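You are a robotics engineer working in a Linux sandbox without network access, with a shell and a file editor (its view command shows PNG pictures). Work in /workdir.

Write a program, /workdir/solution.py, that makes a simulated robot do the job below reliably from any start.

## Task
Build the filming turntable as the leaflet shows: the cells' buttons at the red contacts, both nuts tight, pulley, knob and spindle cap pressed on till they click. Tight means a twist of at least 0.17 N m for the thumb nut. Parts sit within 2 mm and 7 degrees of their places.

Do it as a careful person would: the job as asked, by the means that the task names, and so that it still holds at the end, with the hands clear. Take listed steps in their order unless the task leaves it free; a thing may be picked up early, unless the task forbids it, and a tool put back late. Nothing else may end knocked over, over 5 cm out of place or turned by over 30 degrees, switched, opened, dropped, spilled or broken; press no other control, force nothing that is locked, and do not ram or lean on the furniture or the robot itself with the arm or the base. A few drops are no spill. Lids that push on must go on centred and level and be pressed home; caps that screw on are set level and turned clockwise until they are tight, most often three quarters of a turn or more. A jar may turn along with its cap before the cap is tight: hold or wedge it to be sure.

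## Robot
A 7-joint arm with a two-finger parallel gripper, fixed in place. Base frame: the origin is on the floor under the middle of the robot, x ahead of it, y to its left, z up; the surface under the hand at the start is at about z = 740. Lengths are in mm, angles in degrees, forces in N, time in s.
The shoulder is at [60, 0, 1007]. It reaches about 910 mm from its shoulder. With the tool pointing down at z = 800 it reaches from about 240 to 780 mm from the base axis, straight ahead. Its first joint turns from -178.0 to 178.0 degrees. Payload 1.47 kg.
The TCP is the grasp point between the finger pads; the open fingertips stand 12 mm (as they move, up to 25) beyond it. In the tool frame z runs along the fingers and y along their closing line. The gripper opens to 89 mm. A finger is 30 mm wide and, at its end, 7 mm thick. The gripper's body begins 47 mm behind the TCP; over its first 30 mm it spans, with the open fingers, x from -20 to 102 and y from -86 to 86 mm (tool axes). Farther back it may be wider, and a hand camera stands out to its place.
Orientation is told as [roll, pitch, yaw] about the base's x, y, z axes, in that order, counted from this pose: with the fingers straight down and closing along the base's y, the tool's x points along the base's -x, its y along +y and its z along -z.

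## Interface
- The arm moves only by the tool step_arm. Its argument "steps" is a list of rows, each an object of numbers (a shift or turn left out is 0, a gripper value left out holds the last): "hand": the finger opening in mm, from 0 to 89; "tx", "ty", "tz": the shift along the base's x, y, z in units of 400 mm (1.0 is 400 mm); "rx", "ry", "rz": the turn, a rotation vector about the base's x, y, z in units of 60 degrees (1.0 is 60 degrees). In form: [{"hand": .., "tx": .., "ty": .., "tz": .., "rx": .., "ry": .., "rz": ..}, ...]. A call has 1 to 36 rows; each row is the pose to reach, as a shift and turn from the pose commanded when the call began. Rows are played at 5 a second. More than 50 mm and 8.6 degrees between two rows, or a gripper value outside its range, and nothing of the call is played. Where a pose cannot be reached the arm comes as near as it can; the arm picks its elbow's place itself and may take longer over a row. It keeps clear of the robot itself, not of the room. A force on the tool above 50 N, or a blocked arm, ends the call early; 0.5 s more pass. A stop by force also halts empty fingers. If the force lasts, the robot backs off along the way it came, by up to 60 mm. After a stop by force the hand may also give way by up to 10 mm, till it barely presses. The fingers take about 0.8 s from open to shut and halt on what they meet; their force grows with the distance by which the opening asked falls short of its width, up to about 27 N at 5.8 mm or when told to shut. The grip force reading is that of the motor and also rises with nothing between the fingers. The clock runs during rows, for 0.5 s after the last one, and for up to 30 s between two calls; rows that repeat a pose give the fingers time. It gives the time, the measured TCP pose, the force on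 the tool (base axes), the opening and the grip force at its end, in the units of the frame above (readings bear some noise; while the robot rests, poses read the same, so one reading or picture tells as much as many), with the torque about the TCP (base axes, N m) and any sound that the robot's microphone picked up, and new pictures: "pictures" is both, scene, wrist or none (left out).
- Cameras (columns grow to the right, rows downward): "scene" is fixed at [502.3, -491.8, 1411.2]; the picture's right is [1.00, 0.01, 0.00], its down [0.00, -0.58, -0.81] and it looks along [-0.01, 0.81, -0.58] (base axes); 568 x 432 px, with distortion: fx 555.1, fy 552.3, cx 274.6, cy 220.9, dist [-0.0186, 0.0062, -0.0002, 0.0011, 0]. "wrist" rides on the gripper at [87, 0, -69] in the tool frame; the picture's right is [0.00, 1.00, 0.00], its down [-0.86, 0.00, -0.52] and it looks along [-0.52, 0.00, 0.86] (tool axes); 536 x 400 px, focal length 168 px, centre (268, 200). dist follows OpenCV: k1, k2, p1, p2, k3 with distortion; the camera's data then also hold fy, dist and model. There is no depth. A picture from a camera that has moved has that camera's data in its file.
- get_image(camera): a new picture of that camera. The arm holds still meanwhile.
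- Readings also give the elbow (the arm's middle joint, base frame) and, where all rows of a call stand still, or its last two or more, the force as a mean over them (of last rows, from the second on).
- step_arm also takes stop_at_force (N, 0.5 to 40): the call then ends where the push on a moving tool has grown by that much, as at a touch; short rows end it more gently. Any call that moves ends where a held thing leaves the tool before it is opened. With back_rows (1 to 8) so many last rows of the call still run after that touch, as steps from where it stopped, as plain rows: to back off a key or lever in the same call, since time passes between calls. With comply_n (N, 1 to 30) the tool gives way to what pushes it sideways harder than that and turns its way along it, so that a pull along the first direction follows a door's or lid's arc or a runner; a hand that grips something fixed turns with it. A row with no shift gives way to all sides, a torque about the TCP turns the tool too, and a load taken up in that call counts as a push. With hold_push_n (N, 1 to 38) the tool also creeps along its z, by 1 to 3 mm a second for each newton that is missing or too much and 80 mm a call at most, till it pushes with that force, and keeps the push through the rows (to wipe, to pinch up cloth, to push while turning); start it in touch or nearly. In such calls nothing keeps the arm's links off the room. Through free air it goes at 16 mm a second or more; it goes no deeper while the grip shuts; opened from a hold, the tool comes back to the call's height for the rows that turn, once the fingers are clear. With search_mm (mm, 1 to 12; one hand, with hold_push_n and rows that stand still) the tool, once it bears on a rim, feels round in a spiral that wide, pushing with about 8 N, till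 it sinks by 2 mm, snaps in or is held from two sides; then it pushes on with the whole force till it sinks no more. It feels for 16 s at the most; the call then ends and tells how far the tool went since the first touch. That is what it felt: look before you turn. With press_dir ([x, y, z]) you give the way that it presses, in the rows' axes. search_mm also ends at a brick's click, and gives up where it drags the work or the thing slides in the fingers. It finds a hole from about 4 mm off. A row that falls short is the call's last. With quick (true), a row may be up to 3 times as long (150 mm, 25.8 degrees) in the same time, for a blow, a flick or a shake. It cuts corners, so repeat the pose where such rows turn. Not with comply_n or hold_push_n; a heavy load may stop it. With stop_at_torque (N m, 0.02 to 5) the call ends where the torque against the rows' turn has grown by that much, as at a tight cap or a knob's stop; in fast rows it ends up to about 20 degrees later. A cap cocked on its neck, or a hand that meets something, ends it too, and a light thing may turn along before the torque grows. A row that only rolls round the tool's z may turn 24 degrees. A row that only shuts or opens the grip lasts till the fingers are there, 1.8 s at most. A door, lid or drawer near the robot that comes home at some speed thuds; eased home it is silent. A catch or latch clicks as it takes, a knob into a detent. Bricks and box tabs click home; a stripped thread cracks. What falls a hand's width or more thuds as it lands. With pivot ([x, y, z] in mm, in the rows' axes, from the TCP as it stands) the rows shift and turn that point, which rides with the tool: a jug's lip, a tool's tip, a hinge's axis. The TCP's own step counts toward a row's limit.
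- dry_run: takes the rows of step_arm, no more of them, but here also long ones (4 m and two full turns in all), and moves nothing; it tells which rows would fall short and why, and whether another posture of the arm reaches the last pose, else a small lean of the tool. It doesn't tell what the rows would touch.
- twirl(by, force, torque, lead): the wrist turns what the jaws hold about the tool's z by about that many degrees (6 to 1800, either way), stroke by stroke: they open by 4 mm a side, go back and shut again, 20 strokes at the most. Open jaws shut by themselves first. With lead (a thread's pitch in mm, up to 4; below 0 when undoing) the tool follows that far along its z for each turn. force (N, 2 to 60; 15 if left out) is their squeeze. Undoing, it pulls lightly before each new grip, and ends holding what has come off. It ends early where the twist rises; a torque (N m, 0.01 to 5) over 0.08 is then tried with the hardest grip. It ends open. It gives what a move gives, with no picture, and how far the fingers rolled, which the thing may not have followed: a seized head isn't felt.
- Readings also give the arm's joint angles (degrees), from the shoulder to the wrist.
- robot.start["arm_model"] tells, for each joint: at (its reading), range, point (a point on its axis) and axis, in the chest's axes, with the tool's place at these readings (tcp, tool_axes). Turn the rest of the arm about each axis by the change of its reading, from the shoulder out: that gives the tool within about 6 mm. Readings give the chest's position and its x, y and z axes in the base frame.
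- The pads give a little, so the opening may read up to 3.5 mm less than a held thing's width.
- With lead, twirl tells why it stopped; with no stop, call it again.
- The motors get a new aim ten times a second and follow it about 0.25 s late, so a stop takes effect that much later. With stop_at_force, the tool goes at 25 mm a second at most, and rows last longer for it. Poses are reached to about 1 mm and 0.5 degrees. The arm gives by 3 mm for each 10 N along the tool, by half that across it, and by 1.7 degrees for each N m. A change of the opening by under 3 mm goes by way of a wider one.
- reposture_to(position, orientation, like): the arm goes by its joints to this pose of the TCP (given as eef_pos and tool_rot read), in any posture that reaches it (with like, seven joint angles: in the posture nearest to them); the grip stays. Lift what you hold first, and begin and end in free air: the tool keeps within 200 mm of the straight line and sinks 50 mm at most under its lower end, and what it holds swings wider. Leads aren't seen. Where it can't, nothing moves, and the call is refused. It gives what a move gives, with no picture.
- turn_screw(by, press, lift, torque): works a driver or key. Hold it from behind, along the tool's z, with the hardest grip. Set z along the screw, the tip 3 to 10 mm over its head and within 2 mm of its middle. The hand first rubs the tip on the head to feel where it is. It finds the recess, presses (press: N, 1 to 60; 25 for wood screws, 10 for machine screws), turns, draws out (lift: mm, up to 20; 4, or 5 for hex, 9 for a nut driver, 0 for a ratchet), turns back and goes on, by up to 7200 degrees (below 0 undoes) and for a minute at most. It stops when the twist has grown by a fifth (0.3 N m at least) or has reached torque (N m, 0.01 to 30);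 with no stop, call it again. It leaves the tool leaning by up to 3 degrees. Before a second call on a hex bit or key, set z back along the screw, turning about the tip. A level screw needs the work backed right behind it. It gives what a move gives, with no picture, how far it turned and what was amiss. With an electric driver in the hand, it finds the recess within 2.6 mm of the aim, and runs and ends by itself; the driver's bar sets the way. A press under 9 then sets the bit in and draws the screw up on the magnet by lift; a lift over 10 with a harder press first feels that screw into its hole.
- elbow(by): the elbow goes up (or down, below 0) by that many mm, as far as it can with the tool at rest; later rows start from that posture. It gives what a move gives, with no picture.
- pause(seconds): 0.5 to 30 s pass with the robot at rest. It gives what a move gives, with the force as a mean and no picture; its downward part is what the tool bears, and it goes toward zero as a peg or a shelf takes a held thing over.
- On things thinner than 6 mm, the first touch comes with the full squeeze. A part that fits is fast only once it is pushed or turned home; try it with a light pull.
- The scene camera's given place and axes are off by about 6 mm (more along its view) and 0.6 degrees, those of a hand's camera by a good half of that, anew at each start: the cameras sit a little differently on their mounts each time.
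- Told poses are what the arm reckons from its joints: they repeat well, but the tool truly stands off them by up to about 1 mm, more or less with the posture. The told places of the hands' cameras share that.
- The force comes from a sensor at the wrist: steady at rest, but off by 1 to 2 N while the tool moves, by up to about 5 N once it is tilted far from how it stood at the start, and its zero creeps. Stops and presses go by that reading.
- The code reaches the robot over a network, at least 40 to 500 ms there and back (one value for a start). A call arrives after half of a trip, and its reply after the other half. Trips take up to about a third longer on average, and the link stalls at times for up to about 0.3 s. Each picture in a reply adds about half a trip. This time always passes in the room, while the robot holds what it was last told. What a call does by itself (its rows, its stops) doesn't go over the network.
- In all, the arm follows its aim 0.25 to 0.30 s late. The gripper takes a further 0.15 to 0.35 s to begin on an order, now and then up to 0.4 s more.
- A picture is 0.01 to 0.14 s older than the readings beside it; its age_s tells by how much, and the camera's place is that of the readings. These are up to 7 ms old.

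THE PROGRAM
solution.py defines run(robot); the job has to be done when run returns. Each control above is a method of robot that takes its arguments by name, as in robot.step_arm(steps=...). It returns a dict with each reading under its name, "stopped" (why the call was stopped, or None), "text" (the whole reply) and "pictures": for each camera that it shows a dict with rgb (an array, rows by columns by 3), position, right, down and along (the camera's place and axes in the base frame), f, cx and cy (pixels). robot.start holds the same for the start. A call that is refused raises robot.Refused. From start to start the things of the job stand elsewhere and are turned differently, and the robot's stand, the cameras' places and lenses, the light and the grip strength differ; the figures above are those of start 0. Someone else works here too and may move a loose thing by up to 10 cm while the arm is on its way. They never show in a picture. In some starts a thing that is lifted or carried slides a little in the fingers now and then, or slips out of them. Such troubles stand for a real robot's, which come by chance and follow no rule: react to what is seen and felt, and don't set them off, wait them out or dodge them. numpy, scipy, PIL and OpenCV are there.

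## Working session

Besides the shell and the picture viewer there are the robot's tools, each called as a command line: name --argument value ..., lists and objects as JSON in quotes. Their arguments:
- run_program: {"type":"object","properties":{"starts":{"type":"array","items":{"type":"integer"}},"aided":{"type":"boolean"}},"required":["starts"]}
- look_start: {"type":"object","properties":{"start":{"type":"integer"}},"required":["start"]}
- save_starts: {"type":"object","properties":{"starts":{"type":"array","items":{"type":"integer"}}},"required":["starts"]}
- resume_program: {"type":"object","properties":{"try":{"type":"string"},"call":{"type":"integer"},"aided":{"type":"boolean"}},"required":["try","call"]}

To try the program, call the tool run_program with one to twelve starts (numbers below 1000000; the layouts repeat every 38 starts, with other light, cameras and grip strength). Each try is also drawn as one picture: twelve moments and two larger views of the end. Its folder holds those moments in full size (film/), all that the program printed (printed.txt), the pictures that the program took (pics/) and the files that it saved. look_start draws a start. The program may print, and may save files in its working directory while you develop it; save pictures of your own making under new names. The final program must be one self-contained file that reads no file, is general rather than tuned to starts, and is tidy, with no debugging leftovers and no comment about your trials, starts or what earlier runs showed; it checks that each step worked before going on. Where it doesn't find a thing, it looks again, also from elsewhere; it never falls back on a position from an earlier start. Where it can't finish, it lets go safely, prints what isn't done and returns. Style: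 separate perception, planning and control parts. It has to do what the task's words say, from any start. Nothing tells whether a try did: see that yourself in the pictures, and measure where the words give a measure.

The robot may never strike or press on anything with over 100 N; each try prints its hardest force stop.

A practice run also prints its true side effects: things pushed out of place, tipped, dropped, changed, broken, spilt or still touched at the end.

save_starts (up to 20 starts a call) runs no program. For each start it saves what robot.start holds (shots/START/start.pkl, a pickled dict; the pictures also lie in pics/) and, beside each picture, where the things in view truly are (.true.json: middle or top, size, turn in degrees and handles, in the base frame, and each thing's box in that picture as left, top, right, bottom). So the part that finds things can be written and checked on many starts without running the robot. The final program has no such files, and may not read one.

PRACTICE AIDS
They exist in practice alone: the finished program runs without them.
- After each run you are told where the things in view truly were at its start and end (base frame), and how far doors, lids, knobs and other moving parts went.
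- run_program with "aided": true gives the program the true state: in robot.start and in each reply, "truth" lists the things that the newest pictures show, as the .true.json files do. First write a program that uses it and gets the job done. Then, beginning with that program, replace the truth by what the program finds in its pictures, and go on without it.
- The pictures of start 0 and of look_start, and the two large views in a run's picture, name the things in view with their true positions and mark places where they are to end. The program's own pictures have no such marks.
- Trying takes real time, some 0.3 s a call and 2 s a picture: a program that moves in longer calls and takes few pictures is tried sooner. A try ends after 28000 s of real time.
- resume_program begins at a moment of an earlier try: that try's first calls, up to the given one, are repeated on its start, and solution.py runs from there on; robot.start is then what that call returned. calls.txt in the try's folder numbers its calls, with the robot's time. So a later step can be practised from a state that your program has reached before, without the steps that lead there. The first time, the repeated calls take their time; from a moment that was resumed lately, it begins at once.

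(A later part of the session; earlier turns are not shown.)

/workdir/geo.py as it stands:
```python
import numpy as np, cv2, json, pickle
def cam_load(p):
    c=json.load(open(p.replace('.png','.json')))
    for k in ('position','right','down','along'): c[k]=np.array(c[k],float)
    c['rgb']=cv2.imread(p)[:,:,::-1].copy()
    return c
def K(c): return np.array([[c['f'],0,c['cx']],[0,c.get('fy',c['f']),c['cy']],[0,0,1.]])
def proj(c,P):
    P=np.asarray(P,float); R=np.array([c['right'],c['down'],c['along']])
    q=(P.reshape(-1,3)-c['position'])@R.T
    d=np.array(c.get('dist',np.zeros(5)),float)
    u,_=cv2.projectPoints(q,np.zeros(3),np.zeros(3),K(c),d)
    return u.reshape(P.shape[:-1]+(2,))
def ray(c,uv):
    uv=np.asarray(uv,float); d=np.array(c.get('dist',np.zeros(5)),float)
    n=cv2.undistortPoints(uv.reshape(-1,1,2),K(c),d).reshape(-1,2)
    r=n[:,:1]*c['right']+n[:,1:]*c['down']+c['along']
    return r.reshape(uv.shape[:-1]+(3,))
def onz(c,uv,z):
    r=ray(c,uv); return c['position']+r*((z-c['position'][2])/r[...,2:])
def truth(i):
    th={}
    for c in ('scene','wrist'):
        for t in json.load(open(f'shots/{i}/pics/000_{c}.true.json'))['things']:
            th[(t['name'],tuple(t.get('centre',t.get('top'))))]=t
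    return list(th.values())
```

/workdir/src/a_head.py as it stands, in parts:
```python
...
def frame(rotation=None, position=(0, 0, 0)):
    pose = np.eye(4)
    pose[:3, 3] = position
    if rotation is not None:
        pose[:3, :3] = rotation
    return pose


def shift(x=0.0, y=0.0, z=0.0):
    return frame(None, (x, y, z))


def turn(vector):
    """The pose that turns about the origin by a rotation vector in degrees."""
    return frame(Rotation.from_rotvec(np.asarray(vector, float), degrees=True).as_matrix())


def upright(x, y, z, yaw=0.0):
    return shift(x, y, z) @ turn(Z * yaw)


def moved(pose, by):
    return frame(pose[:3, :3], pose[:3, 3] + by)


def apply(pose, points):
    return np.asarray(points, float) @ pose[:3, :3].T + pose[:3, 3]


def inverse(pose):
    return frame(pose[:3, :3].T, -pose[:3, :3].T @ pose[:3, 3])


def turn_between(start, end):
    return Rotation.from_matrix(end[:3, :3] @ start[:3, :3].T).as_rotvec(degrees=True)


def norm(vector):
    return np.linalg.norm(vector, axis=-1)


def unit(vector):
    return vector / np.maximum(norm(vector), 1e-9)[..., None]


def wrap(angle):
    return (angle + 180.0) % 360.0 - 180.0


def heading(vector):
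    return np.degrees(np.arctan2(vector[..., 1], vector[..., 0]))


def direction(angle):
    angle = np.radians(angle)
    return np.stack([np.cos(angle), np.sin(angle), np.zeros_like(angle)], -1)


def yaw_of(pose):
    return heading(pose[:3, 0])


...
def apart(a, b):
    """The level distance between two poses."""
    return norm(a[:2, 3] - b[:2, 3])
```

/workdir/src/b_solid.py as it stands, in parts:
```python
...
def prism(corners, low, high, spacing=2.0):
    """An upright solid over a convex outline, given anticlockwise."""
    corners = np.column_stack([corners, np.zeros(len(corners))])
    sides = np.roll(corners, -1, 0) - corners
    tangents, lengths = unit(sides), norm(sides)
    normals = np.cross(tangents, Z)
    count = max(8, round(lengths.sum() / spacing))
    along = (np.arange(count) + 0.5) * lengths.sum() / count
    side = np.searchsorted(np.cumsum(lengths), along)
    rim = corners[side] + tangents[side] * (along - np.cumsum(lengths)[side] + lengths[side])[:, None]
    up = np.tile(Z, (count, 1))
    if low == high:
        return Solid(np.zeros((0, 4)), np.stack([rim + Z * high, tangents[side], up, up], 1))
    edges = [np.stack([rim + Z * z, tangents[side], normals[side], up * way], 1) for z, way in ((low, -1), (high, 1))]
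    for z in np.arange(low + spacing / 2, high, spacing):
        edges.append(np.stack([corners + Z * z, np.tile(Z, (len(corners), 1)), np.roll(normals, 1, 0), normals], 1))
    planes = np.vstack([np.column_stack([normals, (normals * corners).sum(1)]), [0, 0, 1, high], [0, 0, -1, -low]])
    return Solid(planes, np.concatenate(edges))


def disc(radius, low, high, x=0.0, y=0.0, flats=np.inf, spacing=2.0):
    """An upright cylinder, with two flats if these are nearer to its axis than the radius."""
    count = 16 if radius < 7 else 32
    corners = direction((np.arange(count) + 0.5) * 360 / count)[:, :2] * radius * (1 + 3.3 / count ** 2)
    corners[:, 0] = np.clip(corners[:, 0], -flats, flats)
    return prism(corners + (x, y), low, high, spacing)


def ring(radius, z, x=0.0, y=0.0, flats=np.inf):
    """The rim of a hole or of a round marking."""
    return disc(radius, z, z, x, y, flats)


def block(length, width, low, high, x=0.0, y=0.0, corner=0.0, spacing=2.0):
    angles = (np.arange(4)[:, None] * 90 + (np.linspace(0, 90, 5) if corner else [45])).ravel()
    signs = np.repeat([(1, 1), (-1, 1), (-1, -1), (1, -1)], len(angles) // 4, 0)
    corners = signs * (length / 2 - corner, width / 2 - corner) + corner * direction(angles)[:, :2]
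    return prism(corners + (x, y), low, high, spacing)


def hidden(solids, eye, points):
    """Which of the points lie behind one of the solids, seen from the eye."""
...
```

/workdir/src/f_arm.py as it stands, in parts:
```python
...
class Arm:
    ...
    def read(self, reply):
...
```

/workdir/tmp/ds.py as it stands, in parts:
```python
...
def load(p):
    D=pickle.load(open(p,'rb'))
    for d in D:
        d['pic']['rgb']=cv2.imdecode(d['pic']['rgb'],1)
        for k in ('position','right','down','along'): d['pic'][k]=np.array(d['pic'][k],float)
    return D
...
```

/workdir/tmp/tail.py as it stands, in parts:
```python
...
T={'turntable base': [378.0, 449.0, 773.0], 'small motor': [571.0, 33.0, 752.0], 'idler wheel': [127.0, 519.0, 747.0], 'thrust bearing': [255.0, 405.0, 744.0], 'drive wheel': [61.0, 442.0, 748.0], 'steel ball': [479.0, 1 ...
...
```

View /workdir/tmp/a.png

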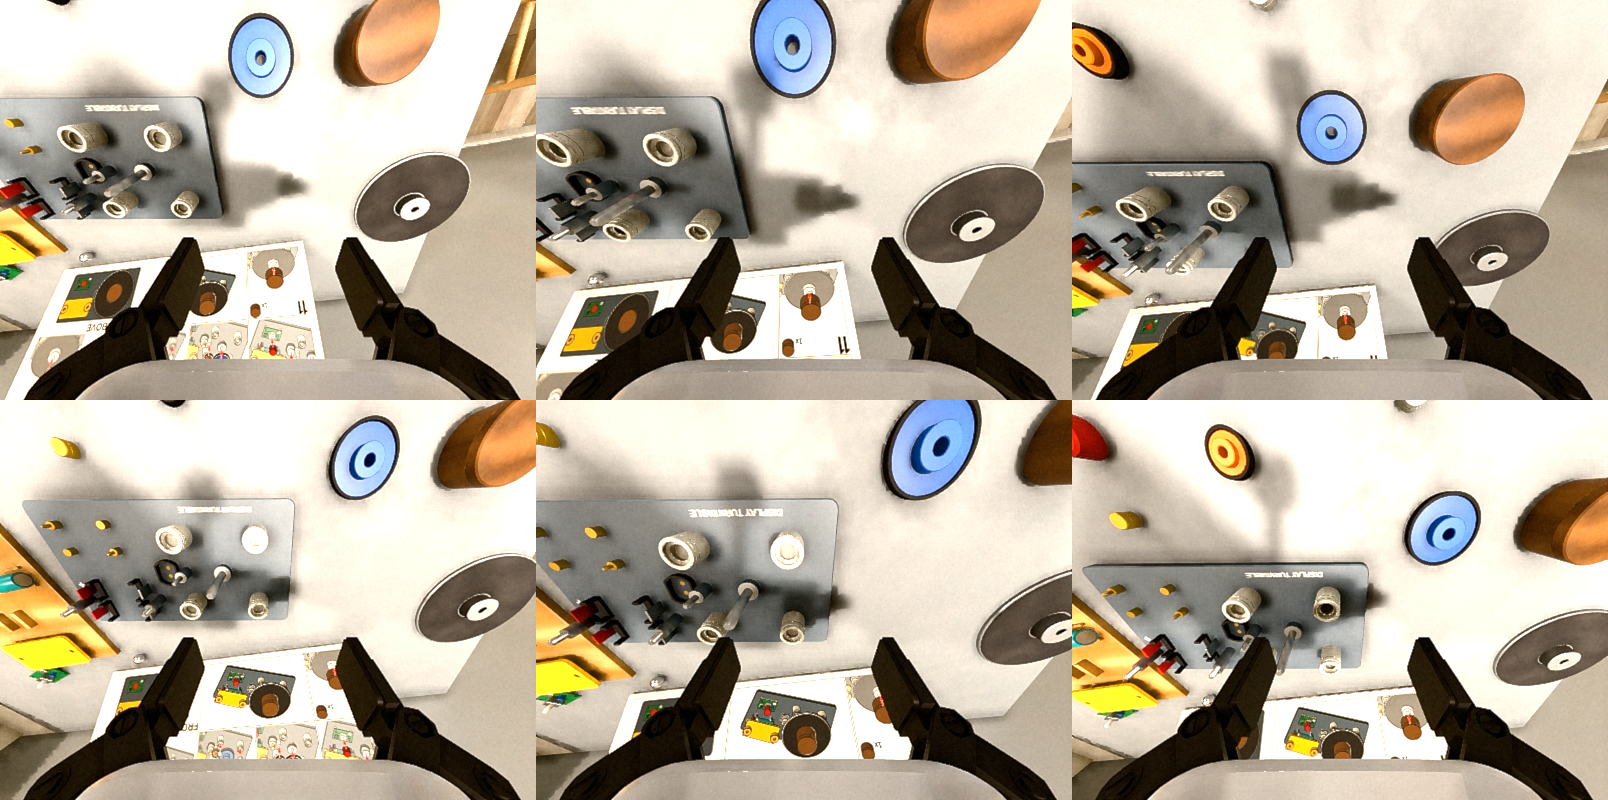

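```bash
cd /workdir; cat > src/c_kit.py <<'E'


# ======================================================================================================================
# Drawings: the kit and the hand
# ======================================================================================================================

# Colours as (hue, hue tolerance, saturation at which they count in full); a hue of None is any grey.
GREY = (None, 0, 0.45)
RED, ORANGE, WALNUT, WOOD = (3, 12, 0.4), (28, 12, 0.4), (30, 12, 0.3), (38, 12, 0.3)
BRASS, YELLOW, GREEN = (50, 12, 0.3), (53, 12, 0.5), (135, 25, 0.2)
TEAL, BLUE = (182, 18, 0.3), (215, 20, 0.2)


@dataclass(eq=False)
class Kind:
    """The drawing of one kind of thing. Its frame stands in the middle of its underside, z up."""
    name: str
    solids: list
    paint: list                      # (colour, points that show it)
    symmetry: int = 0                # the turn after which it looks the same; 0 for a round thing
    rests: tuple = (0.0,)            # heights over the table at which it is looked for

    def __post_init__(self):
        self.edges = np.concatenate([solid.edges for solid in self.solids])
        self.radius = norm(self.edges[:, 0, :2]).max()
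        self.height = self.edges[:, 0, 2].max()

    def outline(self, eye):
        """Points and tangents of the creases and contours that an eye at this place sees."""
        points, tangents, first, second = self.edges.transpose(1, 0, 2)
        faces = ((eye - points) * first).sum(1) > 0, ((eye - points) * second).sum(1) > 0
        shown = (faces[0] != faces[1]) | (faces[0] & (np.abs((first * second).sum(1) - 0.9) > 0.0999 + 1e-6)
                                          & ((first * second).sum(1) < 0.8)) | (faces[0] & (first == second).all(1))
        shown[shown] = ~hidden(self.solids, eye, points[shown])
        return points[shown], tangents[shown]


class Sphere(Kind):
    def outline(self, eye):
        middle = Z * self.radius
        sight = unit(eye - middle)
        side = unit(np.cross(sight, (1.0, 0.1, 0.0)))
        spokes = direction(np.arange(24) * 15.0) @ np.array([side, np.cross(sight, side), sight])
        return middle + self.radius * spokes, np.cross(sight, spokes)


def dots(radius, z, x=0.0, y=0.0, count=12):
    return radius * direction(np.arange(count) * 360 / count) + (x, y, z)


def patch(length, width, z, x=0.0, y=0.0):
    grid = np.stack(np.meshgrid(np.linspace(-0.5, 0.5, 5), np.linspace(-0.5, 0.5, 3), 0), -1).reshape(-1, 3)
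    return grid * (length, width, 0) + (x, y, z)


PLATE = 10.0                         # height of the base plate's top
SPINDLE, IDLER_PIN, POCKET, BOARD_SEAT = (-53.0, 0.0), (-10.6, 0.0), (9.65, 0.0), (80.0, -38.0)
CUPS = [(SPINDLE[0] + a * 38.9, b * 38.9) for a in (-1, 1) for b in (-1, 1)]
STUDS = [(30.0, 34.7), (118.0, 34.7)]
BAYS = [(74.0, 20.1), (74.0, 49.4)]
STANDOFFS = [(BOARD_SEAT[0] + a * 24, BOARD_SEAT[1] + b * 13) for a, b in ((-1, 1), (1, -1), (-1, -1), (1, 1))]
ALONG_X = shift(0, 0, 9) @ turn(Y * 90)

BASE = Kind('base', [block(260, 144, 0, PLATE, corner=6, spacing=4)] + [solid.placed(shift(z=PLATE)) for solid in (
    [disc(9, 0, 8, *SPINDLE), disc(4, 8, 56.5, *SPINDLE), disc(6.1, 0, 17, *IDLER_PIN), disc(2.5, 17, 32.4, *IDLER_PIN),
     disc(15.4, 0, 4.8, *POCKET, flats=12.8), ring(2.1, 0.5, POCKET[0], -5), ring(2.1, 0.5, POCKET[0], 5)]
    + [solid for at in CUPS for solid in (disc(11.8, 0, 24, *at), ring(8.65, 24, *at))]
    + [solid for at in STUDS for solid in (disc(5.6, 0, 25, *at), disc(3, 25, 37, *at))]
    + [disc(3.75, 0, 7.7, *at) for at in STANDOFFS] + [disc(1.3, 7.7, 14.6, *at) for at in STANDOFFS[:2]]
    + [block(1.8, 12, 0, 17.4, x, y) for x in (39.6, 108.3) for _, y in BAYS]
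    + [block(6, 3, 0, 14, x, y + side) for x in (50, 98) for _, y in BAYS for side in (-10.8, 10.8)])],
    [(GREY, patch(200, 110, PLATE))], 360)

TRAY = Kind('tray', [block(170, 205, 0, 8, spacing=4)]
            + [block(6, 28, 8, 17, x, 14) for x in (-15, 15)]
            + [block(20, 2, 8, 13, x, -38 + side) for x in (-60, -24, 24, 60) for side in (-10.5, 10.5)]
            + [solid for x in (-63, -21, 21, 63) for solid in (disc(8, 8, 18, x, -78), ring(5.5, 18, x, -78))],
            [(WOOD, np.vstack([patch(150, 10, 8, y=-8), patch(150, 4, 8, y=-96)]))], 360)

LEAFLET_LEAN = turn(X * 62)
LEAFLET = Kind('leaflet', [block(420, 300, -2, 0, y=150, spacing=8).placed(LEAFLET_LEAN)], [], 360)

CELL = Kind('cell', [solid.placed(ALONG_X) for solid in (disc(9, -32.5, 31), disc(9.05, 17, 26), disc(3, 31, 32.5))],
            [(TEAL, patch(40, 6, 17.8, x=-8)), (GREY, patch(4, 6, 17.8, x=21.5))], 360, (8.0, 0.0))
COVER = Kind('cover', [block(106, 54, 0, 4, corner=6), ring(3.5, 4, -44), ring(3.5, 4, 44)],
             [(YELLOW, patch(70, 42, 4))], 180, (17.0, 0.0))
NUT = Kind('thumb nut', [disc(7, 0, 4), disc(12.5, 4, 12), ring(3.4, 12)], [(BRASS, dots(8.5, 12))])
BEARING = Kind('thrust bearing', [disc(14, 0, 9), ring(4.5, 9)], [(GREY, dots(9.5, 9))])
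BOARD = Kind('control board',
             [block(58, 36, 0, 2, corner=2), ring(2, 2, -24, 13), ring(2, 2, 24, -13), block(16, 16, 2, 11),
              disc(3, 11, 22), disc(3.2, 2, 10, -17, 1), block(10, 10, 2, 3.5, 18, 6), block(10, 8, 2, 5.5, -18, -14)],
             [(GREEN, np.vstack([patch(30, 3, 2, 0, 14), patch(20, 2, 2, 8, -15)])), (BLUE, dots(1.2, 10, -17, 1)),
              (GREY, np.vstack([dots(6, 11), dots(2.5, 3.5, 18, 6)]))], 360, (0.0, 8.0))
MOTOR = Kind('motor', [disc(12.5, 0, 16, flats=9.5), disc(1.5, 16, 25)], [(GREY, dots(6, 16))], 180)
KNOB = Kind('knob', [disc(11, 0, 16.5)], [(RED, dots(6, 16.5))])
PULLEY = Kind('pulley', [disc(6, 0, 12)], [(BRASS, dots(2.5, 12))])
DRIVE = Kind('drive wheel', [disc(28, 0, 8), ring(25, 8), disc(12, 8, 17), ring(4.5, 17)],
             [(BLUE, np.vstack([dots(20, 8), dots(8, 17)]))])
IDLER = Kind('idler wheel', [disc(14, 0, 9), ring(11.4, 9), disc(7, 9, 14), ring(3, 14)],
             [(ORANGE, np.vstack([dots(9.3, 9), dots(5, 14)]))])
BALL = Sphere('ball', [disc(5.5, 0, 16), disc(8, 4, 12)], [(GREY, dots(2, 16))], 0, (0.0, 8.0, 13.0))
PLATTER = Kind('platter', [disc(70, 0, 4, spacing=4), disc(15, 4, 15), ring(4.5, 15)],
               [(GREY, np.vstack([dots(45, 4), dots(10, 15)]))])
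CAP = Kind('spindle cap', [disc(9, 0, 12)], [(GREY, dots(4.5, 12))])
RISER = Kind('riser', [disc(27, 0, 34)], [(WALNUT, dots(17, 34))])

KIT = {CELL: 2, COVER: 1, NUT: 2, BEARING: 1, BOARD: 1, MOTOR: 1, KNOB: 1, PULLEY: 1, DRIVE: 1, IDLER: 1, BALL: 4,
       PLATTER: 1, CAP: 1, RISER: 1}

OPEN = 89.0


def fingertip(width):
    """How far the fingertips stand beyond the TCP at this opening."""
    return float(np.interp(width, (4, 15, 30, 50, 70, 80, 89), (24.6, 24.9, 24.5, 22.5, 18.3, 15.4, 12.2)))


def finger_boxes(width):
    """The fingers' blades, ribs, knuckles and links as (low corner, high corner) in the tool frame."""
    tip, pad = fingertip(width), width / 2
    one = [((-15, pad, tip - 38), (15, pad + 6.5, tip)), ((-8, pad, tip - 38), (8, pad + 11.5, tip - 12)),
           ((-16, pad, tip - 54), (16, pad + 20, tip - 38)), ((-17, pad - 4, tip - 72), (17, pad + 36, tip - 52))]
    return np.array(one + [((a[0], -b[1], a[2]), (b[0], -a[1], b[2])) for a, b in one], float)
E
cat > src/d_see.py <<'E'


# ======================================================================================================================
# Perception
# ======================================================================================================================

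FAINT = 0.012                        # an edge this steep (per pixel) counts half


@dataclass(eq=False)
class Thing:
    """One thing of a kind, where it was last seen."""
    kind: Kind
    pose: np.ndarray
    score: float = 0.0

    @property
    def position(self):
        return self.pose[:3, 3]

    def solids(self):
        return [solid.placed(self.pose) for solid in self.kind.solids]


def sample(image, pixels):
    """The image's values at these pixels, and nothing outside it."""
    flat = np.asarray(pixels, np.float32).reshape(-1, 2)
    padded = np.concatenate([flat, np.zeros((1024 - len(flat) % 1024, 2), np.float32)]).reshape(-1, 1024, 2)
    values = cv2.remap(image, padded, None, cv2.INTER_LINEAR).reshape((-1,) + image.shape[2:])
    return values[:len(flat)].reshape(pixels.shape[:-1] + image.shape[2:])


def grain(image, faint):
    """Each pixel's edge direction as a doubled angle (cos, sin), with a length that nears 1 at any clear edge."""
    gx, gy = (cv2.Sobel(image, cv2.CV_32F, *order, scale=1 / 8) for order in ((1, 0), (0, 1)))
    xx, yy, xy = (gx * gx).sum(-1), (gy * gy).sum(-1), (gx * gy).sum(-1)
    return np.stack([xx - yy, 2 * xy], -1) / (xx + yy + faint ** 2)[..., None]


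def doubled(normals):
    return np.stack([normals[..., 0] ** 2 - normals[..., 1] ** 2, 2 * normals[..., 0] * normals[..., 1]], -1)


def likeness(tones, colour):
    """From 0 to 1: how well tones (brightness and two chroma axes) show a colour."""
    hue, tolerance, saturation = colour
    strength = np.clip(norm(tones[..., 1:]) / saturation, 0, 1)
    if hue is None:
        return 1 - strength ** 2
    return strength * np.exp(-(wrap(heading(tones[..., 1:]) - hue) / (1.5 * tolerance)) ** 4).astype(np.float32)


class View:
    """A picture of the hand camera. `mount` is the correction of the camera's told place that all views share."""

    def __init__(self, picture, tool, width, mount):
        self.told = frame(np.column_stack([picture[axis] for axis in ('right', 'down', 'along')]), picture['position'])
        self.tool, self.width, self.mount = tool, width, mount
        self.focal, self.centre = picture['f'], np.array([picture['cx'], picture['cy']])
        self.tones = self.balanced(np.asarray(picture['rgb'], np.float32))
        self.free = self.past_hand()
        self.grain = grain(self.tones, FAINT) * self.free[..., None]

    @property
    def pose(self):
        return self.told @ self.mount

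    @staticmethod
    def balanced(rgb):
        """Log brightness and chroma, with the cast taken out that the grey hand and table show."""
        red, green, blue = np.log(cv2.GaussianBlur(rgb, (0, 0), 0.6) + 20).transpose(2, 0, 1)
        chroma = np.stack([red - (green + blue) / 2, (green - blue) * 0.866], -1)
        cast = np.median(chroma[-25:, 200:-200].reshape(-1, 2), 0)
        cast = np.median(chroma[norm(chroma - cast) < 0.08], 0)
        return np.dstack([(red + green + blue) / 3, chroma - cast]).astype(np.float32)

    def past_hand(self):
        """1 where the picture shows the room, 0 on the hand and along the border."""
        free = np.zeros(self.tones.shape[:2], np.uint8)
        free[2:-55, 2:-2] = 1
        for box in finger_boxes(self.width):
            corners = self.project(apply(self.tool, list(itertools.product(*box.T))))
            cv2.fillConvexPoly(free, cv2.convexHull(np.round(corners).astype(np.int32)), 0)
        return cv2.erode(free, np.ones((5, 5), np.uint8)).astype(np.float32)

    def project(self, points, pose=None):
        local = apply(inverse(self.pose if pose is None else pose), points)
        return local[..., :2] * (self.focal / np.maximum(local[..., 2:], 5.0)) + self.centre

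    def shows(self, points):
        return sample(self.free, self.project(points)) > 0.99

    def outline(self, kind, pose, others=()):
        """The kind's edges that this view shows at that pose: their points in its frame and normals in the picture."""
        eye = self.pose[:3, 3]
        points, tangents = kind.outline(apply(inverse(pose), eye))
        placed = apply(pose, points)
        run = self.project(apply(pose, points + tangents)) - self.project(placed)
        shown = self.shows(placed) & ~hidden(others, eye, placed) & (norm(run) > 0.3 * self.focal / norm(placed - eye))
        return points[shown], unit(run[shown]) @ [[0, 1], [-1, 0]]

    def match(self, kind, pose, window, others=()):
        """Finds the steepest edge within a window of pixels across each edge of the drawing."""
        points, normals = self.outline(kind, pose, others)
        pixels = self.project(apply(pose, points))
        offsets = np.arange(-window - 0.5, window + 0.51, 0.25)
        profile = sample(self.tones, pixels[:, None] + normals[:, None] * offsets[:, None])
        steep = norm(profile[:, 4:] - profile[:, :-4])
        offsets = offsets[2:-2]
        peaks = (steep[:, 1:-1] >= steep[:, :-2]) & (steep[:, 1:-1] > steep[:, 2:])
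        worth = peaks * np.sqrt(steep[:, 1:-1]) * np.exp(-0.7 * (offsets[1:-1] / window) ** 2)
        best, each = worth.argmax(1) + 1, np.arange(len(points))
        before, top, after = (steep[each, best + k] for k in (-1, 0, 1))
        offset = offsets[best] + 0.125 * (before - after) / np.minimum(before - 2 * top + after, -1e-6)
        found = peaks.any(1) & (top > 2 * FAINT)
        weight = np.sqrt(top / (top + 8 * FAINT))
        return points[found], (pixels + normals * offset[:, None])[found], (normals * weight[:, None])[found]


def nudge(pose, values):
    """Shifts a pose and turns it about its own origin; takes one set of six values or many."""
    values = np.asarray(values, float)
    poses = np.tile(pose, values.shape[:-1] + (1, 1))
    poses[..., :3, :3] = Rotation.from_rotvec(values[..., 3:], degrees=True).as_matrix() @ pose[:3, :3]
    poses[..., :3, 3] += values[..., :3]
    return poses


def rate(kind, poses, views, others=()):
    """How well the pictures bear out each of some neighbouring poses: (edges, paint), both 1 at best."""
    edges, paint = np.zeros((2, len(poses))), np.zeros((len(kind.paint), 2, len(poses)))
    turned, placed = poses[:, :3, :3].transpose(0, 2, 1), poses[:, None, :3, 3]
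    for view in views:
        points, normals = view.outline(kind, poses[0], others)
        step = 1 + len(points) // 200
        weight = 1e4 / norm(poses[0, :3, 3] - view.pose[:3, 3]) ** 2
        found = sample(view.grain, view.project(points[::step] @ turned + placed))
        edges[0] += weight * step * (found * doubled(normals[::step])).sum((1, 2))
        edges[1] += weight * len(points)
        for total, (colour, spots) in zip(paint, kind.paint):
            first = apply(poses[0], spots)
            spots = spots[view.shows(first) & ~hidden(others, view.pose[:3, 3], first)]
            total[0] += weight * likeness(sample(view.tones, view.project(spots @ turned + placed)), colour).sum(1)
            total[1] += weight * len(spots)
    return edges[0] / (edges[1] + 1), (paint[:, 0] / (paint[:, 1] + 0.1)).mean(0) if kind.paint else 1.0


def merit(edges, paint):
    return edges * (0.3 + 0.7 * paint) + 0.3 * (paint - 1)


def assess(kind, pose, views, others=()):
    return Thing(kind, pose, merit(*rate(kind, pose[None], views, others))[0])


def search(kind, pose, views, spread, others=(), rounds=5, count=300):
    """Closes in on the best pose within about that spread (three shifts and three turns) by sampling."""
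    chance, spread = np.random.default_rng(0), np.array(spread, float)
    for _ in range(rounds):
        values = chance.uniform(-1, 1, (count, 6)) * spread
        values[0] = 0
        best = values[np.argsort(-merit(*rate(kind, nudge(pose, values), views, others)))[:6]]
        pose, spread = nudge(pose, best[0]), np.clip(2 * np.abs(best - best[0]).mean(0), 0.4 * spread, 0.8 * spread)
    return pose


def misfit(view, camera, pose, match):
    points, pixels, normals = match
    return ((view.project(apply(pose, points), camera) - pixels) * normals).sum(1)


def fit(kind, pose, views, spread, others=(), windows=(2.5, 1.5, 1.2)):
    """Lays the drawing's edges on the pictures' to a fraction of a pixel, moving it only where spread allows."""
    free = np.array(spread) > 0
    axes = np.diag(np.array(spread, float))[free]
    for window in windows:
        matches = [view.match(kind, pose, window, others) for view in views]

        def errors(x):
            trial = nudge(pose, x @ axes)
            return np.concatenate([misfit(view, view.pose, trial, match) for view, match in zip(views, matches)]
                                  + [0.3 * x])

        pose = nudge(pose, least_squares(errors, np.zeros(len(axes)), loss='cauchy', f_scale=window / 4).x @ axes)
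    return pose


def calibrate(base, views):
    """Finds the camera's true mount and the base's pose together, from views with the wrist turned several ways."""
    mount, pose = views[0].mount, base.pose
    seen = [fit(BASE, search(BASE, pose, [view], (12, 12, 12, 0, 0, 3), rounds=7), [view], (3, 3, 3, 0, 0, 1))
            for view in views]
    trust = np.array([3.0, 3.0, 7.0, 0.5, 0.5, 0.5])
    axes = np.eye(6)[[0, 1, 2, 5]]
    x = np.zeros(10)
    for window in (2.0, 2.0, 1.5, 1.2):
        matches = [view.match(BASE, at, window) for view, at in zip(views, seen)]

        def errors(x):
            trial, camera = nudge(base.pose, x[6:] @ axes), nudge(np.eye(4), x[:6])
            return np.concatenate([misfit(view, view.told @ camera, trial, match)
                                   for view, match in zip(views, matches)] + [np.tile(0.3 * x[:6] / trust, 10)])

        x = least_squares(errors, least_squares(errors, x, loss='soft_l1').x, loss='cauchy', f_scale=window / 4).x
        mount[:], pose = nudge(np.eye(4), x[:6]), nudge(base.pose, x[6:] @ axes)
        seen = [pose] * len(views)
    return assess(BASE, pose, views)


class Chart:
    """The views, seen from straight above on level planes and averaged, for finding things anywhere on the table."""

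    def __init__(self, views, table, middle, half, cell=1.5):
        self.views, self.table, self.cell = views, table, cell
        size = cv2.getOptimalDFTSize(int(2 * half / cell))
        steps = (np.arange(size) - size / 2) * cell
        self.grid = np.stack(np.meshgrid(steps + middle[0], steps + middle[1], 0), -1)[:, :, 0]
        self.layers = {}

    def layer(self, height):
        """The spectrum of the edge directions on a plane at this height over the table, and the mean tones there."""
        if height not in self.layers:
            points = self.grid + Z * (self.table + height)
            edges, tones, weights = 0, 0, 0.02
            for view in self.views:
                pixels = view.project(points).astype(np.float32)
                weight = sample(view.free, pixels) * (250 / norm(points - view.pose[:3, 3])).astype(np.float32) ** 3
                flat = sample(view.tones, pixels)
                edges, tones = edges + grain(flat, FAINT) * weight[..., None], tones + flat * weight[..., None]
                weights = weights + weight[..., None]
            self.layers[height] = cv2.dft(edges / weights), tones / weights
        return self.layers[height]

    def spectrum(self, points, values):
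        template = np.zeros(self.grid.shape[:2] + (2,), np.float32)
        np.add.at(template, tuple(np.round(points[:, 1::-1] / self.cell).astype(int).T), values)
        return cv2.dft(template)

    def places(self, kind, count):
        """The likeliest poses of a kind, lying level."""
        points, tangents = kind.outline(Z * 1e5)
        levels = np.round(points[:, 2] / 2) * 2
        common = [level for level in np.unique(levels) if np.mean(levels == level) > 0.08]
        best = np.full(self.grid.shape[:2], -np.inf, np.float32)
        yaws, rests = np.zeros_like(best), np.zeros_like(best)
        for rest in kind.rests:
            colour, spots = kind.paint[0]
            paint = likeness(self.layer(rest + round(spots[0, 2] / 2) * 2)[1], colour)
            paint = cv2.GaussianBlur(paint, (0, 0), (0.5 + norm(spots[:, :2]).mean() / 1.5) / self.cell)
            for yaw in np.arange(0, kind.symmetry or 1, np.degrees(2 * self.cell / kind.radius)):
                rim, normals = apply(turn(Z * yaw), points), apply(turn(Z * (yaw + 90)), tangents)
                total = sum(cv2.mulSpectrums(self.layer(rest + level)[0], self.spectrum(
                    rim[levels == level], doubled(normals[levels == level])), 0, conjB=True) for level in common)
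                score = merit(cv2.idft(total, flags=cv2.DFT_SCALE)[..., 0] / np.isin(levels, common).sum(), paint)
                better = score > best
                best[better], yaws[better], rests[better] = score[better], yaw, rest
        peaks = np.argwhere(best == ndimage.maximum_filter(best, int(min(kind.radius, 25) * 1.5 / self.cell)))
        peaks = sorted(map(tuple, peaks), key=lambda at: -best[at])[:count]
        return [upright(*self.grid[at][:2], self.table + rests[at], yaws[at]) for at in peaks]
E
mv src/d_reach.py src/e_reach.py
cat > mk.sh <<'E'
#!/bin/bash
cd /workdir; cat src/[a-z]_*.py > lib.py
E
chmod +x mk.sh; ./mk.sh
cat > dev.py <<'E'
from lib import *
import pickle,time,cv2
from tmp.ds import load,SETS
from tmp.crop import grid
np.set_printoptions(precision=2,suppress=True,linewidth=160)
def views_of(path):
    D=load(path); mount=np.eye(4); V=[]
    for d in D:
        v=View(d['pic'],d['pose'],d['width'],mount); v.rgb=d['pic']['rgb']; v.tag=d['tag']; V.append(v)
    return V
def zoom(view,at,half,n=300,things=(),gain=1.0):
    eye=view.pose[:3,3]; at=np.array(at,float); z=at-eye; d=norm(z); z=z/d
    up=-view.pose[:3,1]; x=unit(np.cross(z,up)); y=np.cross(z,x)
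    g=(np.arange(n)+.5)/n*2*half-half; u,v=np.meshgrid(g,g)
    m=view.project(at+u[...,None]*x+v[...,None]*y).astype(np.float32)
    im=cv2.remap(np.ascontiguousarray(view.rgb[:,:,::-1]),m,None,cv2.INTER_LANCZOS4)
    if gain!=1: im=cv2.convertScaleAbs(im,alpha=gain)
    for t in things:
        P=apply(t.pose,view.outline(t.kind,t.pose)[0]); q=P-eye; q=q*(d/(q@z))[:,None]
        for a,b in zip((q@x+half)/2/half*n-.5,(q@y+half)/2/half*n-.5): cv2.circle(im,(int(a*16),int(b*16)),12,(255,0,255),-1,cv2.LINE_AA,4)
    return im
def mvals(m): return np.concatenate([m[:3,3],turn_between(np.eye(4),m)])
E
cat > tmp/t1.py <<'E'
from dev import *
from geo import truth
out={}
for s,p in SETS.items():
    t0=time.time(); V=views_of(p); T=[t for t in truth(s) if t['name']=='turntable base'][0]
    ch=Chart(V[:1],740,(520,220),520,3.0)
    c=[assess(BASE,search(BASE,q,V[:1],(6,6,10,0,0,3)),V[:1]) for q in ch.places(BASE,3)]
    c.sort(key=lambda t:-t.score); t1=time.time()
    b=calibrate(c[0],[v for v in V if v.tag=='calib']+V[:1])
    print(s,np.array([t.score for t in c]),'err',c[0].position-T['centre']+Z*33,'->',b.position-T['centre']+Z*33,round(wrap(yaw_of(b.pose)-T['yaw']),2),round(b.score,2),mvals(V[0].mount),round(t1-t0,1),round(time.time()-t1,1),flush=True)
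    out[s]=(V[0].mount.copy(),b.pose)
pickle.dump(out,open('tmp/cal.pkl','wb'))
E
python3 -m tmp.t1
```

```text
0 [0.58 0.27 0.21] err [-1.49 -0.55  4.51] -> [-1.45 -0.52 -0.94] 0.18 0.64 [-0.65 -2.35  5.43 -0.21 -0.08  0.25] 2.2 2.3
1 [0.52 0.26 0.23] err [0.51 3.24 2.03] -> [-0.75  0.94  1.38] 1.04 0.58 [ 0.07  1.9  -0.43 -0.1   0.55 -0.81] 2.2 2.3
8 [0.5  0.23 0.18] err [-2.67 -0.24 -3.37] -> [-0.09 -1.58  5.88] -0.43 0.61 [ 2.14  2.64 -6.39 -0.15 -0.65  0.91] 1.9 1.6
10 [0.4  0.2  0.16] err [ 5.48 -6.63  5.2 ] -> [ 0.26 -0.58 -0.54] 0.52 0.64 [ 0.41  0.82  9.96 -0.22 -0.18 -0.09] 1.5 1.7
11 [0.47 0.24 0.21] err [-0.3   1.64  2.55] -> [ 1.56 -0.12  2.18] 0.28 0.65 [ 0.1   1.65 -3.12 -0.06  0.39  0.42] 1.5 1.6
15 [0.4  0.19 0.16] err [-4.36 -5.03  6.57] -> [ 0.17  0.19 -0.59] 0.29 0.63 [-1.13 -6.65  4.55 -0.15  0.03  0.24] 2.1 2.3
21 [0.51 0.24 0.15] err [ 0.57  1.84 -1.13] -> [ 1.01 -1.55  2.88] -0.38 0.63 [ 3.3   1.99 -0.87 -0.02 -0.26  0.18] 2.1 2.3
22 [0.4  0.2  0.18] err [-0.99  1.28  1.09] -> [ 0.17  1.24 -1.8 ] -0.25 0.63 [ 3.29  0.1  -1.13  0.08  0.17 -0.14] 2.2 2.3
24 [0.56 0.24 0.2 ] err [2.07 2.37 3.  ] -> [-0.3  -1.06 -0.13] -0.5 0.64 [ 0.24  2.51  3.83 -0.03  0.19 -0.17] 2.1 2.3
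29 [0.5  0.26 0.18] err [1.77 1.36 1.27] -> [-0.24 -0.53  0.15] -0.65 0.59 [ 0.16  0.04 -0.22 -0.39 -0.06  0.12] 2.1 2.4
30 [0.55 0.26 0.22] err [ 7.63 -4.08 -2.08] -> [ 0.14 -1.33  1.25] -0.36 0.68 [-5.74  1.91 -2.16 -0.39 -0.15  0.02] 2.1 2.3
35 [0.52 0.24 0.21] err [-2.64 -1.33  1.27] -> [ 1.05 -1.16  5.85] -0.63 0.63 [ 0.81  0.36 -6.54 -0.03 -0.04  0.55] 2.1 2.4
37 [0.51 0.24 0.23] err [-4.52 -3.17 -8.6 ] -> [-0.36 -1.    0.68] 0.12 0.64 [ 0.87 -0.03 -7.39  0.34 -0.28  0.34] 2.1 2.4
6 [0.38 0.25 0.17] err [-0.27  2.29  8.98] -> [ 0.32 -0.26 -0.33] 0.38 0.62 [ 0.22 -1.11 12.76  0.03 -0.17  0.01] 2.0 2.3
9 [0.53 0.26 0.21] err [-2.59  1.62  1.57] -> [ 0.95 -1.15  2.45] 0.09 0.64 [ 2.71  0.07 -0.19  0.02 -0.11  0.5 ] 2.1 2.3
```

```bash
cd /workdir; python3 - <<'E'
s=open('src/d_see.py').read()
s=s.replace('''def calibrate(base, views):
    """Finds the camera's true mount and the base's pose together, from views with the wrist turned several ways."""
    mount, pose = views[0].mount, base.pose
''','''def calibrate(start, views):
    """Finds the camera's true mount and the base's pose together, from views with the wrist turned several ways.

    The base's height has to be right in the pose to start from."""
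    mount, pose = views[0].mount, start
''').replace("axes = np.eye(6)[[0, 1, 2, 5]]\n    x = np.zeros(10)","axes = np.eye(6)[[0, 1, 5]]\n    x = np.zeros(9)").replace("nudge(base.pose, x[6:]","nudge(start, x[6:]")
s=s.replace("(12, 12, 12, 0, 0, 3), rounds=7","(12, 12, 12, 0, 0, 3), rounds=8")
open('src/d_see.py','w').write(s)
s=open('tmp/t1.py').read()
s=s.replace("b=calibrate(c[0],","b=calibrate(moved(c[0].pose,Z*(740-c[0].pose[2,3])),")
open('tmp/t1.py','w').write(s)
E
./mk.sh; python3 -m tmp.t1 | cut -c1-150
cat >> dev.py <<'E'
NAMES={'small motor':MOTOR,'idler wheel':IDLER,'thrust bearing':BEARING,'drive wheel':DRIVE,'steel ball':BALL,'cell cover':COVER,'control board':BOARD,'turntable platter':PLATTER,'walnut riser':RISER,'drive pulley':PULLEY,'teal cell':CELL,'turntable base':BASE}
def calibrated(s):
    V=views_of(SETS[s]); m,b=pickle.load(open('tmp/cal.pkl','rb'))[s]; V[0].mount[:]=m
    return V,b
E
cat > tmp/t2.py <<'E'
from dev import *
from geo import truth
import sys
for s in map(int,sys.argv[1:]):
    V,b=calibrated(s); T=truth(s); S=[v for v in V if v.tag=='survey']
    t0=time.time(); ch=Chart(S,740,b[:3,3],500); base=Thing(BASE,b)
    for kind in [TRAY]+list(KIT):
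        t1=time.time(); tr=[np.array(t['centre']) for t in T if NAMES.get(t['name']) is kind]
        P=[p for p in ch.places(kind,KIT.get(kind,1)+12) if (np.abs(apply(inverse(b),p[:3,3])[:2])>(130,72)).any()][:KIT.get(kind,1)+3]; t2=time.time(); o=[]
        for p in P:
            near=sorted(S,key=lambda v:apart(v.pose,p))[:4]
            q=search(kind,p,near,(3,3,3,0,0,8 if kind.symmetry else 0),rounds=3,count=100)
            e,pa=rate(kind,q[None],near)
            d=min([norm((q[:3,3]-c)[:2]) for c in tr]+[999])
            o.append('%s%.2f/%.2f z%d'%('*%.1f '%d if d<8 else '',e[0],pa[0],round(q[2,3]-740)))
        print(s,kind.name,' | '.join(o),'%.1f %.1f'%(t2-t1,time.time()-t2),flush=True)
E
python3 -m tmp.t2 0 22
```

```text
0 [0.58 0.27 0.21] err [-1.49 -0.55  4.51] -> [-1.31 -0.71  0.  ] 0.01 0.64 [-0.41 -1.8   4.63 -0.19 -0.16  0.41] 2.1 2.4
1 [0.52 0.26 0.23] err [0.51 3.24 2.03] -> [-0.8   1.05  0.  ] 1.13 0.58 [-0.06  0.98  0.72 -0.18  0.6  -0.89] 2.1 2.0
8 [0.5  0.23 0.18] err [-2.67 -0.24 -3.37] -> [-0.59 -1.18  0.  ] 0.07 0.61 [ 1.39 -0.42 -1.39 -0.15 -0.4   0.48] 1.5 1.6
10 [0.4  0.2  0.16] err [ 5.48 -6.63  5.2 ] -> [ 0.26 -0.56  0.  ] 0.54 0.64 [ 0.41  1.09  9.5  -0.22 -0.18 -0.11] 1.5 1.7
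11 [0.47 0.24 0.21] err [-0.3   1.64  2.55] -> [1.33 0.06 0.  ] 0.49 0.64 [-0.13  0.52 -1.28 -0.06  0.47  0.22] 1.5 1.6
15 [0.4  0.19 0.16] err [-4.36 -5.03  6.57] -> [0.22 0.17 0.  ] 0.26 0.63 [-1.09 -6.34  4.06 -0.15  0.02  0.28] 1.8 1.9
21 [0.51 0.24 0.15] err [ 0.57  1.84 -1.13] -> [ 0.73 -1.34  0.  ] -0.12 0.63 [ 2.98  0.45  1.59 -0.02 -0.15 -0.06] 1.5 1.7
22 [0.4  0.2  0.18] err [-0.99  1.28  1.09] -> [0.35 1.11 0.  ] -0.42 0.62 [ 3.47  1.05 -2.64  0.09  0.11  0.02] 2.1 2.4
24 [0.56 0.24 0.2 ] err [2.07 2.37 3.  ] -> [-0.3  -1.06  0.  ] -0.5 0.63 [ 0.23  2.6   3.73 -0.02  0.19 -0.17] 2.1 2.4
29 [0.5  0.26 0.18] err [1.77 1.36 1.27] -> [-0.25 -0.5   0.  ] -0.63 0.59 [ 0.12 -0.06 -0.1  -0.39 -0.05  0.1 ] 1.7 2.1
30 [0.55 0.26 0.22] err [ 7.63 -4.08 -2.08] -> [ 0.02 -1.14  0.  ] -0.19 0.67 [-6.06  1.2  -1.12 -0.42 -0.04 -0.11] 1.6 1.9
35 [0.52 0.24 0.21] err [-2.64 -1.33  1.27] -> [ 0.44 -0.52  0.  ] 0.04 0.63 [-0.25 -2.72 -1.57 -0.05  0.31 -0.01] 1.8 2.2
37 [0.51 0.24 0.23] err [-4.52 -3.17 -8.6 ] -> [-0.44 -0.92  0.  ] 0.2 0.65 [ 0.73 -0.38 -6.81  0.34 -0.24  0.27] 1.6 1.7
6 [0.38 0.25 0.17] err [-0.27  2.29  8.98] -> [ 0.36 -0.29  0.  ] 0.35 0.62 [ 0.23 -0.94 12.47  0.03 -0.18  0.05] 1.6 1.7
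9 [0.53 0.26 0.21] err [-2.59  1.62  1.57] -> [ 0.7  -0.89  0.  ] 0.36 0.64 [ 2.28 -1.24  1.89  0.    0.04  0.27] 1.6 1.7
0 tray 0.52/0.98 z-2 | 0.11/0.70 z2 | 0.11/0.76 z-1 | 0.16/0.78 z-3 12.1 0.4
0 cell *0.7 0.68/0.97 z5 | *1.4 0.73/0.98 z7 | 0.44/0.33 z-1 | 0.21/0.58 z2 | 0.40/0.00 z9 8.7 0.1
0 cover *1.0 0.93/0.98 z16 | 0.40/0.66 z0 | 0.48/0.48 z0 | 0.53/0.55 z3 3.7 0.1
0 thumb nut 0.90/0.98 z2 | 0.89/0.98 z2 | 0.46/0.78 z3 | 0.43/0.80 z-1 | 0.44/0.79 z-1 0.2 0.1
0 thrust bearing *1.1 0.82/0.96 z1 | 0.51/0.96 z5 | 0.49/0.95 z0 | 0.40/0.97 z1 0.1 0.1
0 control board *1.1 0.53/0.76 z-1 | 0.24/0.43 z3 | 0.16/0.11 z2 | 0.18/0.12 z5 4.8 0.2
0 motor *0.7 0.41/0.95 z0 | -0.07/0.82 z1 | 0.10/0.88 z4 | 0.15/0.94 z-2 1.1 0.1
0 knob 0.88/0.98 z0 | 0.18/0.93 z0 | 0.27/0.90 z0 | 0.15/0.92 z3 0.2 0.1
0 pulley *0.6 0.76/0.97 z1 | 0.68/0.84 z4 | 0.64/0.79 z4 | 0.62/0.80 z4 0.3 0.1
0 drive wheel *1.0 0.92/0.99 z0 | 0.41/0.83 z4 | 0.32/0.11 z-1 | 0.57/0.00 z-1 0.2 0.1
0 idler wheel *1.2 0.87/0.96 z1 | 0.49/0.88 z-1 | 0.47/0.86 z-1 | 0.49/0.87 z-1 0.2 0.1
0 ball 0.82/0.98 z4 | *2.6 0.74/0.96 z1 | *2.4 0.66/0.97 z2 | 0.54/0.95 z8 | 0.58/0.95 z8 | 0.45/0.90 z-2 | 0.35/0.85 z-2 0.9 0.1
0 platter *1.3 0.80/0.95 z-1 | 0.16/0.99 z-1 | 0.15/0.93 z-1 | 0.19/0.98 z4 0.1 0.1
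0 spindle cap 0.77/0.98 z1 | 0.63/0.94 z-1 | 0.61/0.97 z-4 | 0.57/0.91 z-1 0.1 0.1
0 riser *1.0 0.92/0.97 z0 | 0.36/0.85 z4 | 0.39/0.76 z4 | 0.38/0.69 z-2 1.0 0.1
22 tray 0.49/0.98 z1 | 0.17/0.81 z-1 | 0.17/0.79 z0 | 0.15/0.75 z-1 11.8 0.4
22 cell *0.6 0.74/0.98 z8 | *1.2 0.76/0.99 z9 | 0.45/0.31 z-1 | 0.40/0.31 z-1 | 0.16/0.40 z7 8.4 0.2
22 cover *1.0 0.93/0.99 z17 | 0.33/0.61 z3 | 0.40/0.58 z3 | 0.57/0.47 z18 3.5 0.1
22 thumb nut 0.91/0.97 z1 | 0.44/0.76 z-1 | 0.29/0.72 z3 | 0.42/0.73 z-1 | 0.37/0.69 z-3 0.2 0.1
22 thrust bearing *0.8 0.79/0.98 z0 | 0.47/0.98 z-1 | 0.54/0.98 z5 | 0.47/0.96 z-3 0.1 0.1
22 control board *3.2 0.43/0.78 z11 | 0.17/0.39 z7 | 0.16/0.19 z-2 | 0.13/0.15 z1 4.6 0.2
22 motor *0.5 0.25/0.98 z-1 | 0.10/0.80 z1 | 0.26/0.84 z4 | 0.21/0.97 z3 1.1 0.1
22 knob 0.88/0.98 z-1 | 0.28/0.89 z3 | 0.37/0.63 z4 | 0.26/0.96 z4 0.2 0.1
22 pulley *0.5 0.75/0.97 z1 | 0.58/0.66 z4 | 0.65/0.68 z4 | 0.62/0.79 z4 0.3 0.1
22 drive wheel *0.4 0.89/0.99 z-1 | 0.36/0.86 z4 | 0.31/0.82 z1 0.2 0.1
22 idler wheel *0.6 0.86/0.93 z0 | 0.45/0.92 z0 | 0.45/0.91 z2 | 0.39/0.93 z-2 0.2 0.1
22 ball 0.86/0.97 z4 | 0.55/0.98 z6 | 0.52/0.73 z14 | 0.55/0.98 z10 | 0.38/0.94 z15 | 0.36/0.95 z13 | 0.38/0.93 z6 0.9 0.1
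22 platter *1.0 0.82/0.96 z-1 | 0.17/0.95 z3 | 0.24/0.87 z1 | 0.25/0.88 z-3 0.1 0.1
22 spindle cap 0.81/0.97 z0 | 0.42/0.88 z2 | 0.48/0.98 z5 | 0.59/0.98 z-1 0.1 0.1
22 riser *0.5 0.92/0.98 z-1 | 0.34/0.78 z-1 | 0.32/0.68 z-1 | 0.14/0.86 z0 0.9 0.1
```

```bash
cd /workdir; cat >> dev.py <<'E'
def close6():
    V=views_of('runs/009_start6/data.pkl'); b=calibrate(upright(378,449,740,-46),V[:5]); return V,b
E
cat > tmp/t3.py <<'E'
from dev import *
V,b=close6(); print(mvals(V[0].mount))
ims=[]
for kind,p,vs,half in ((MOTOR,upright(571,33,740,-80),V[20:25],24),(BOARD,upright(503,307,748,70),V[5:10],38)):
    p=fit(kind,p,vs,(2,2,0,0,0,3)); print(p[:3,3],yaw_of(p))
    ims+=[zoom(v,apply(p,Z*8),half,320,[Thing(kind,p)]) for v in vs]
vs=V[10:15]; ims+=[zoom(v,(664,286,748),20,320) for v in vs]
cv2.imwrite('tmp/a.png',grid(ims,5))
E
python3 -m tmp.t3
```

```text
[ 0.32 -0.82 12.51  0.01 -0.16 -0.05]
[571.85  32.91 740.  ] -80.87479480737899
[503.37 307.47 748.  ] 70.27122910737417
```

View /workdir/tmp/a.png

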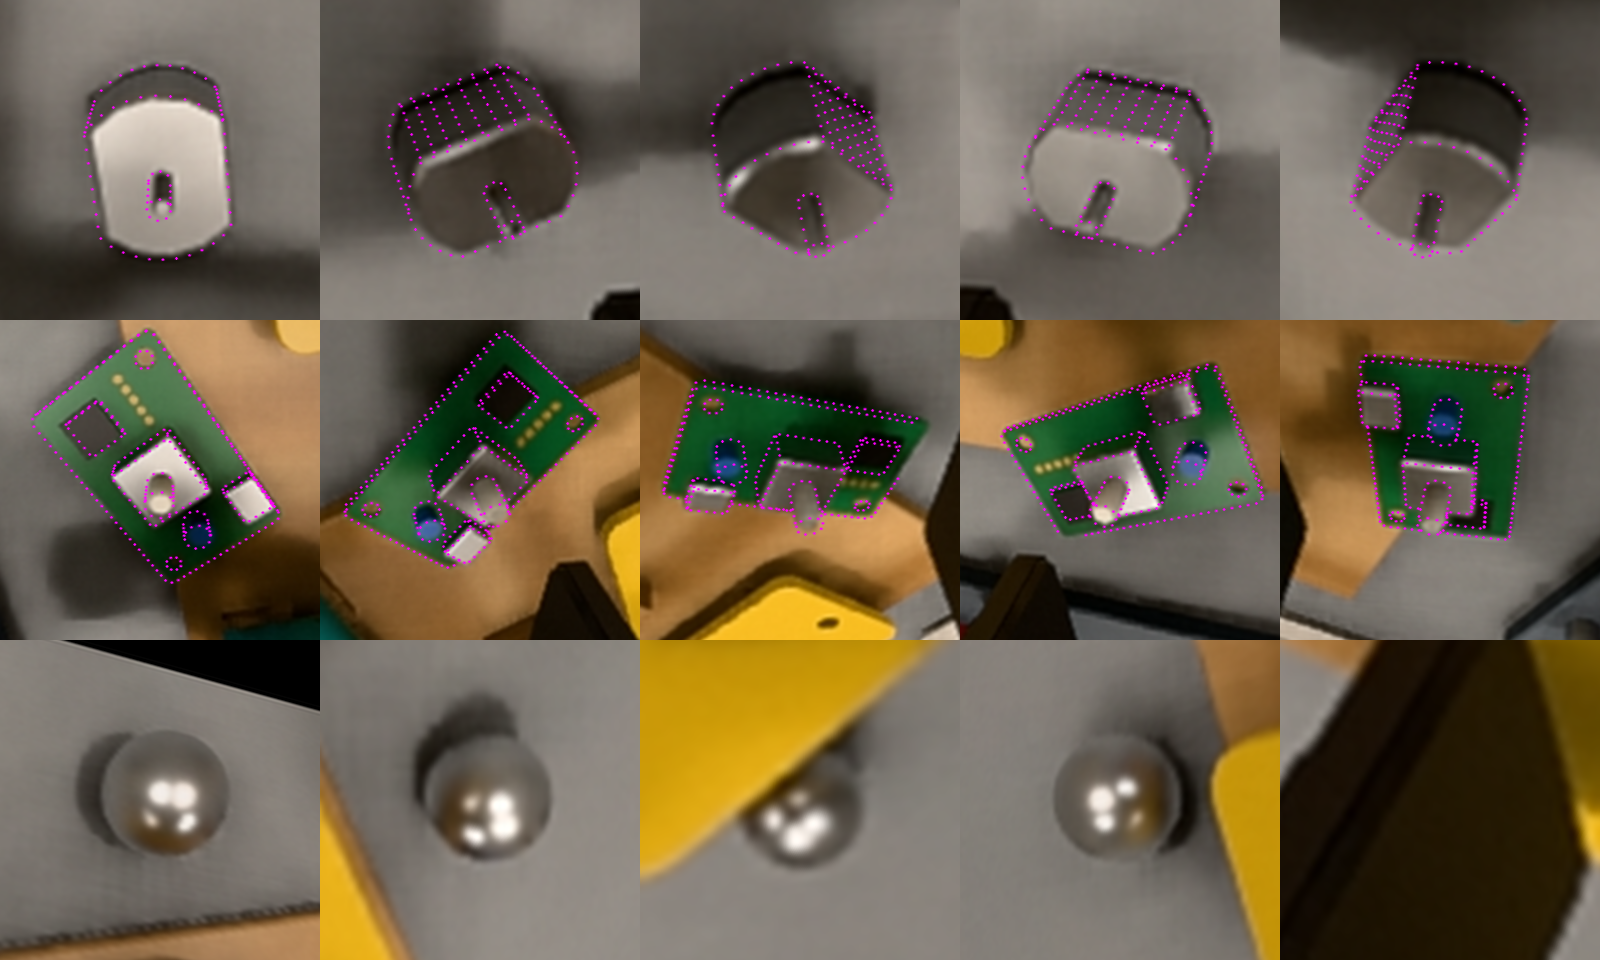

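```bash
cd /workdir; python3 - <<'E'
s=open('src/b_solid.py').read()
s=s.replace("tangents[side], up, up], 1))","tangents[side], up, 0 * up], 1))")
open('src/b_solid.py','w').write(s)
s=open('src/c_kit.py').read()
a=s.index("        shown = (faces[0] != faces[1])"); b=s.index("        shown[shown]")
s=s[:a]+"        shown = (faces[0] != faces[1]) | (faces[0] & ((first * second).sum(1) < 0.8))\n"+s[b:]
open('src/c_kit.py','w').write(s)
E
./mk.sh; cat > tmp/t4.py <<'E'
from dev import *
from geo import truth
ims=[]
for s in (22,0,8,10,21,29,1,11):
    V,b=calibrated(s); S=[v for v in V if v.tag=='survey']
    for t in truth(s):
        if t['name']=='steel ball':
            c=np.array(t['centre']); near=sorted([v for v in S if v.shows(c[None])[0]],key=lambda v:norm(v.pose[:3,3]-c))
            ims+=[zoom(v,c,20,110) for v in near[:3]]+[np.zeros((110,110,3),np.uint8)]*(3-len(near[:3]))
    while len(ims)%12: ims.append(np.zeros((110,110,3),np.uint8))
cv2.imwrite('tmp/a.png',grid(ims,12))
E
python3 -m tmp.t4
```

```text
(no output)
```

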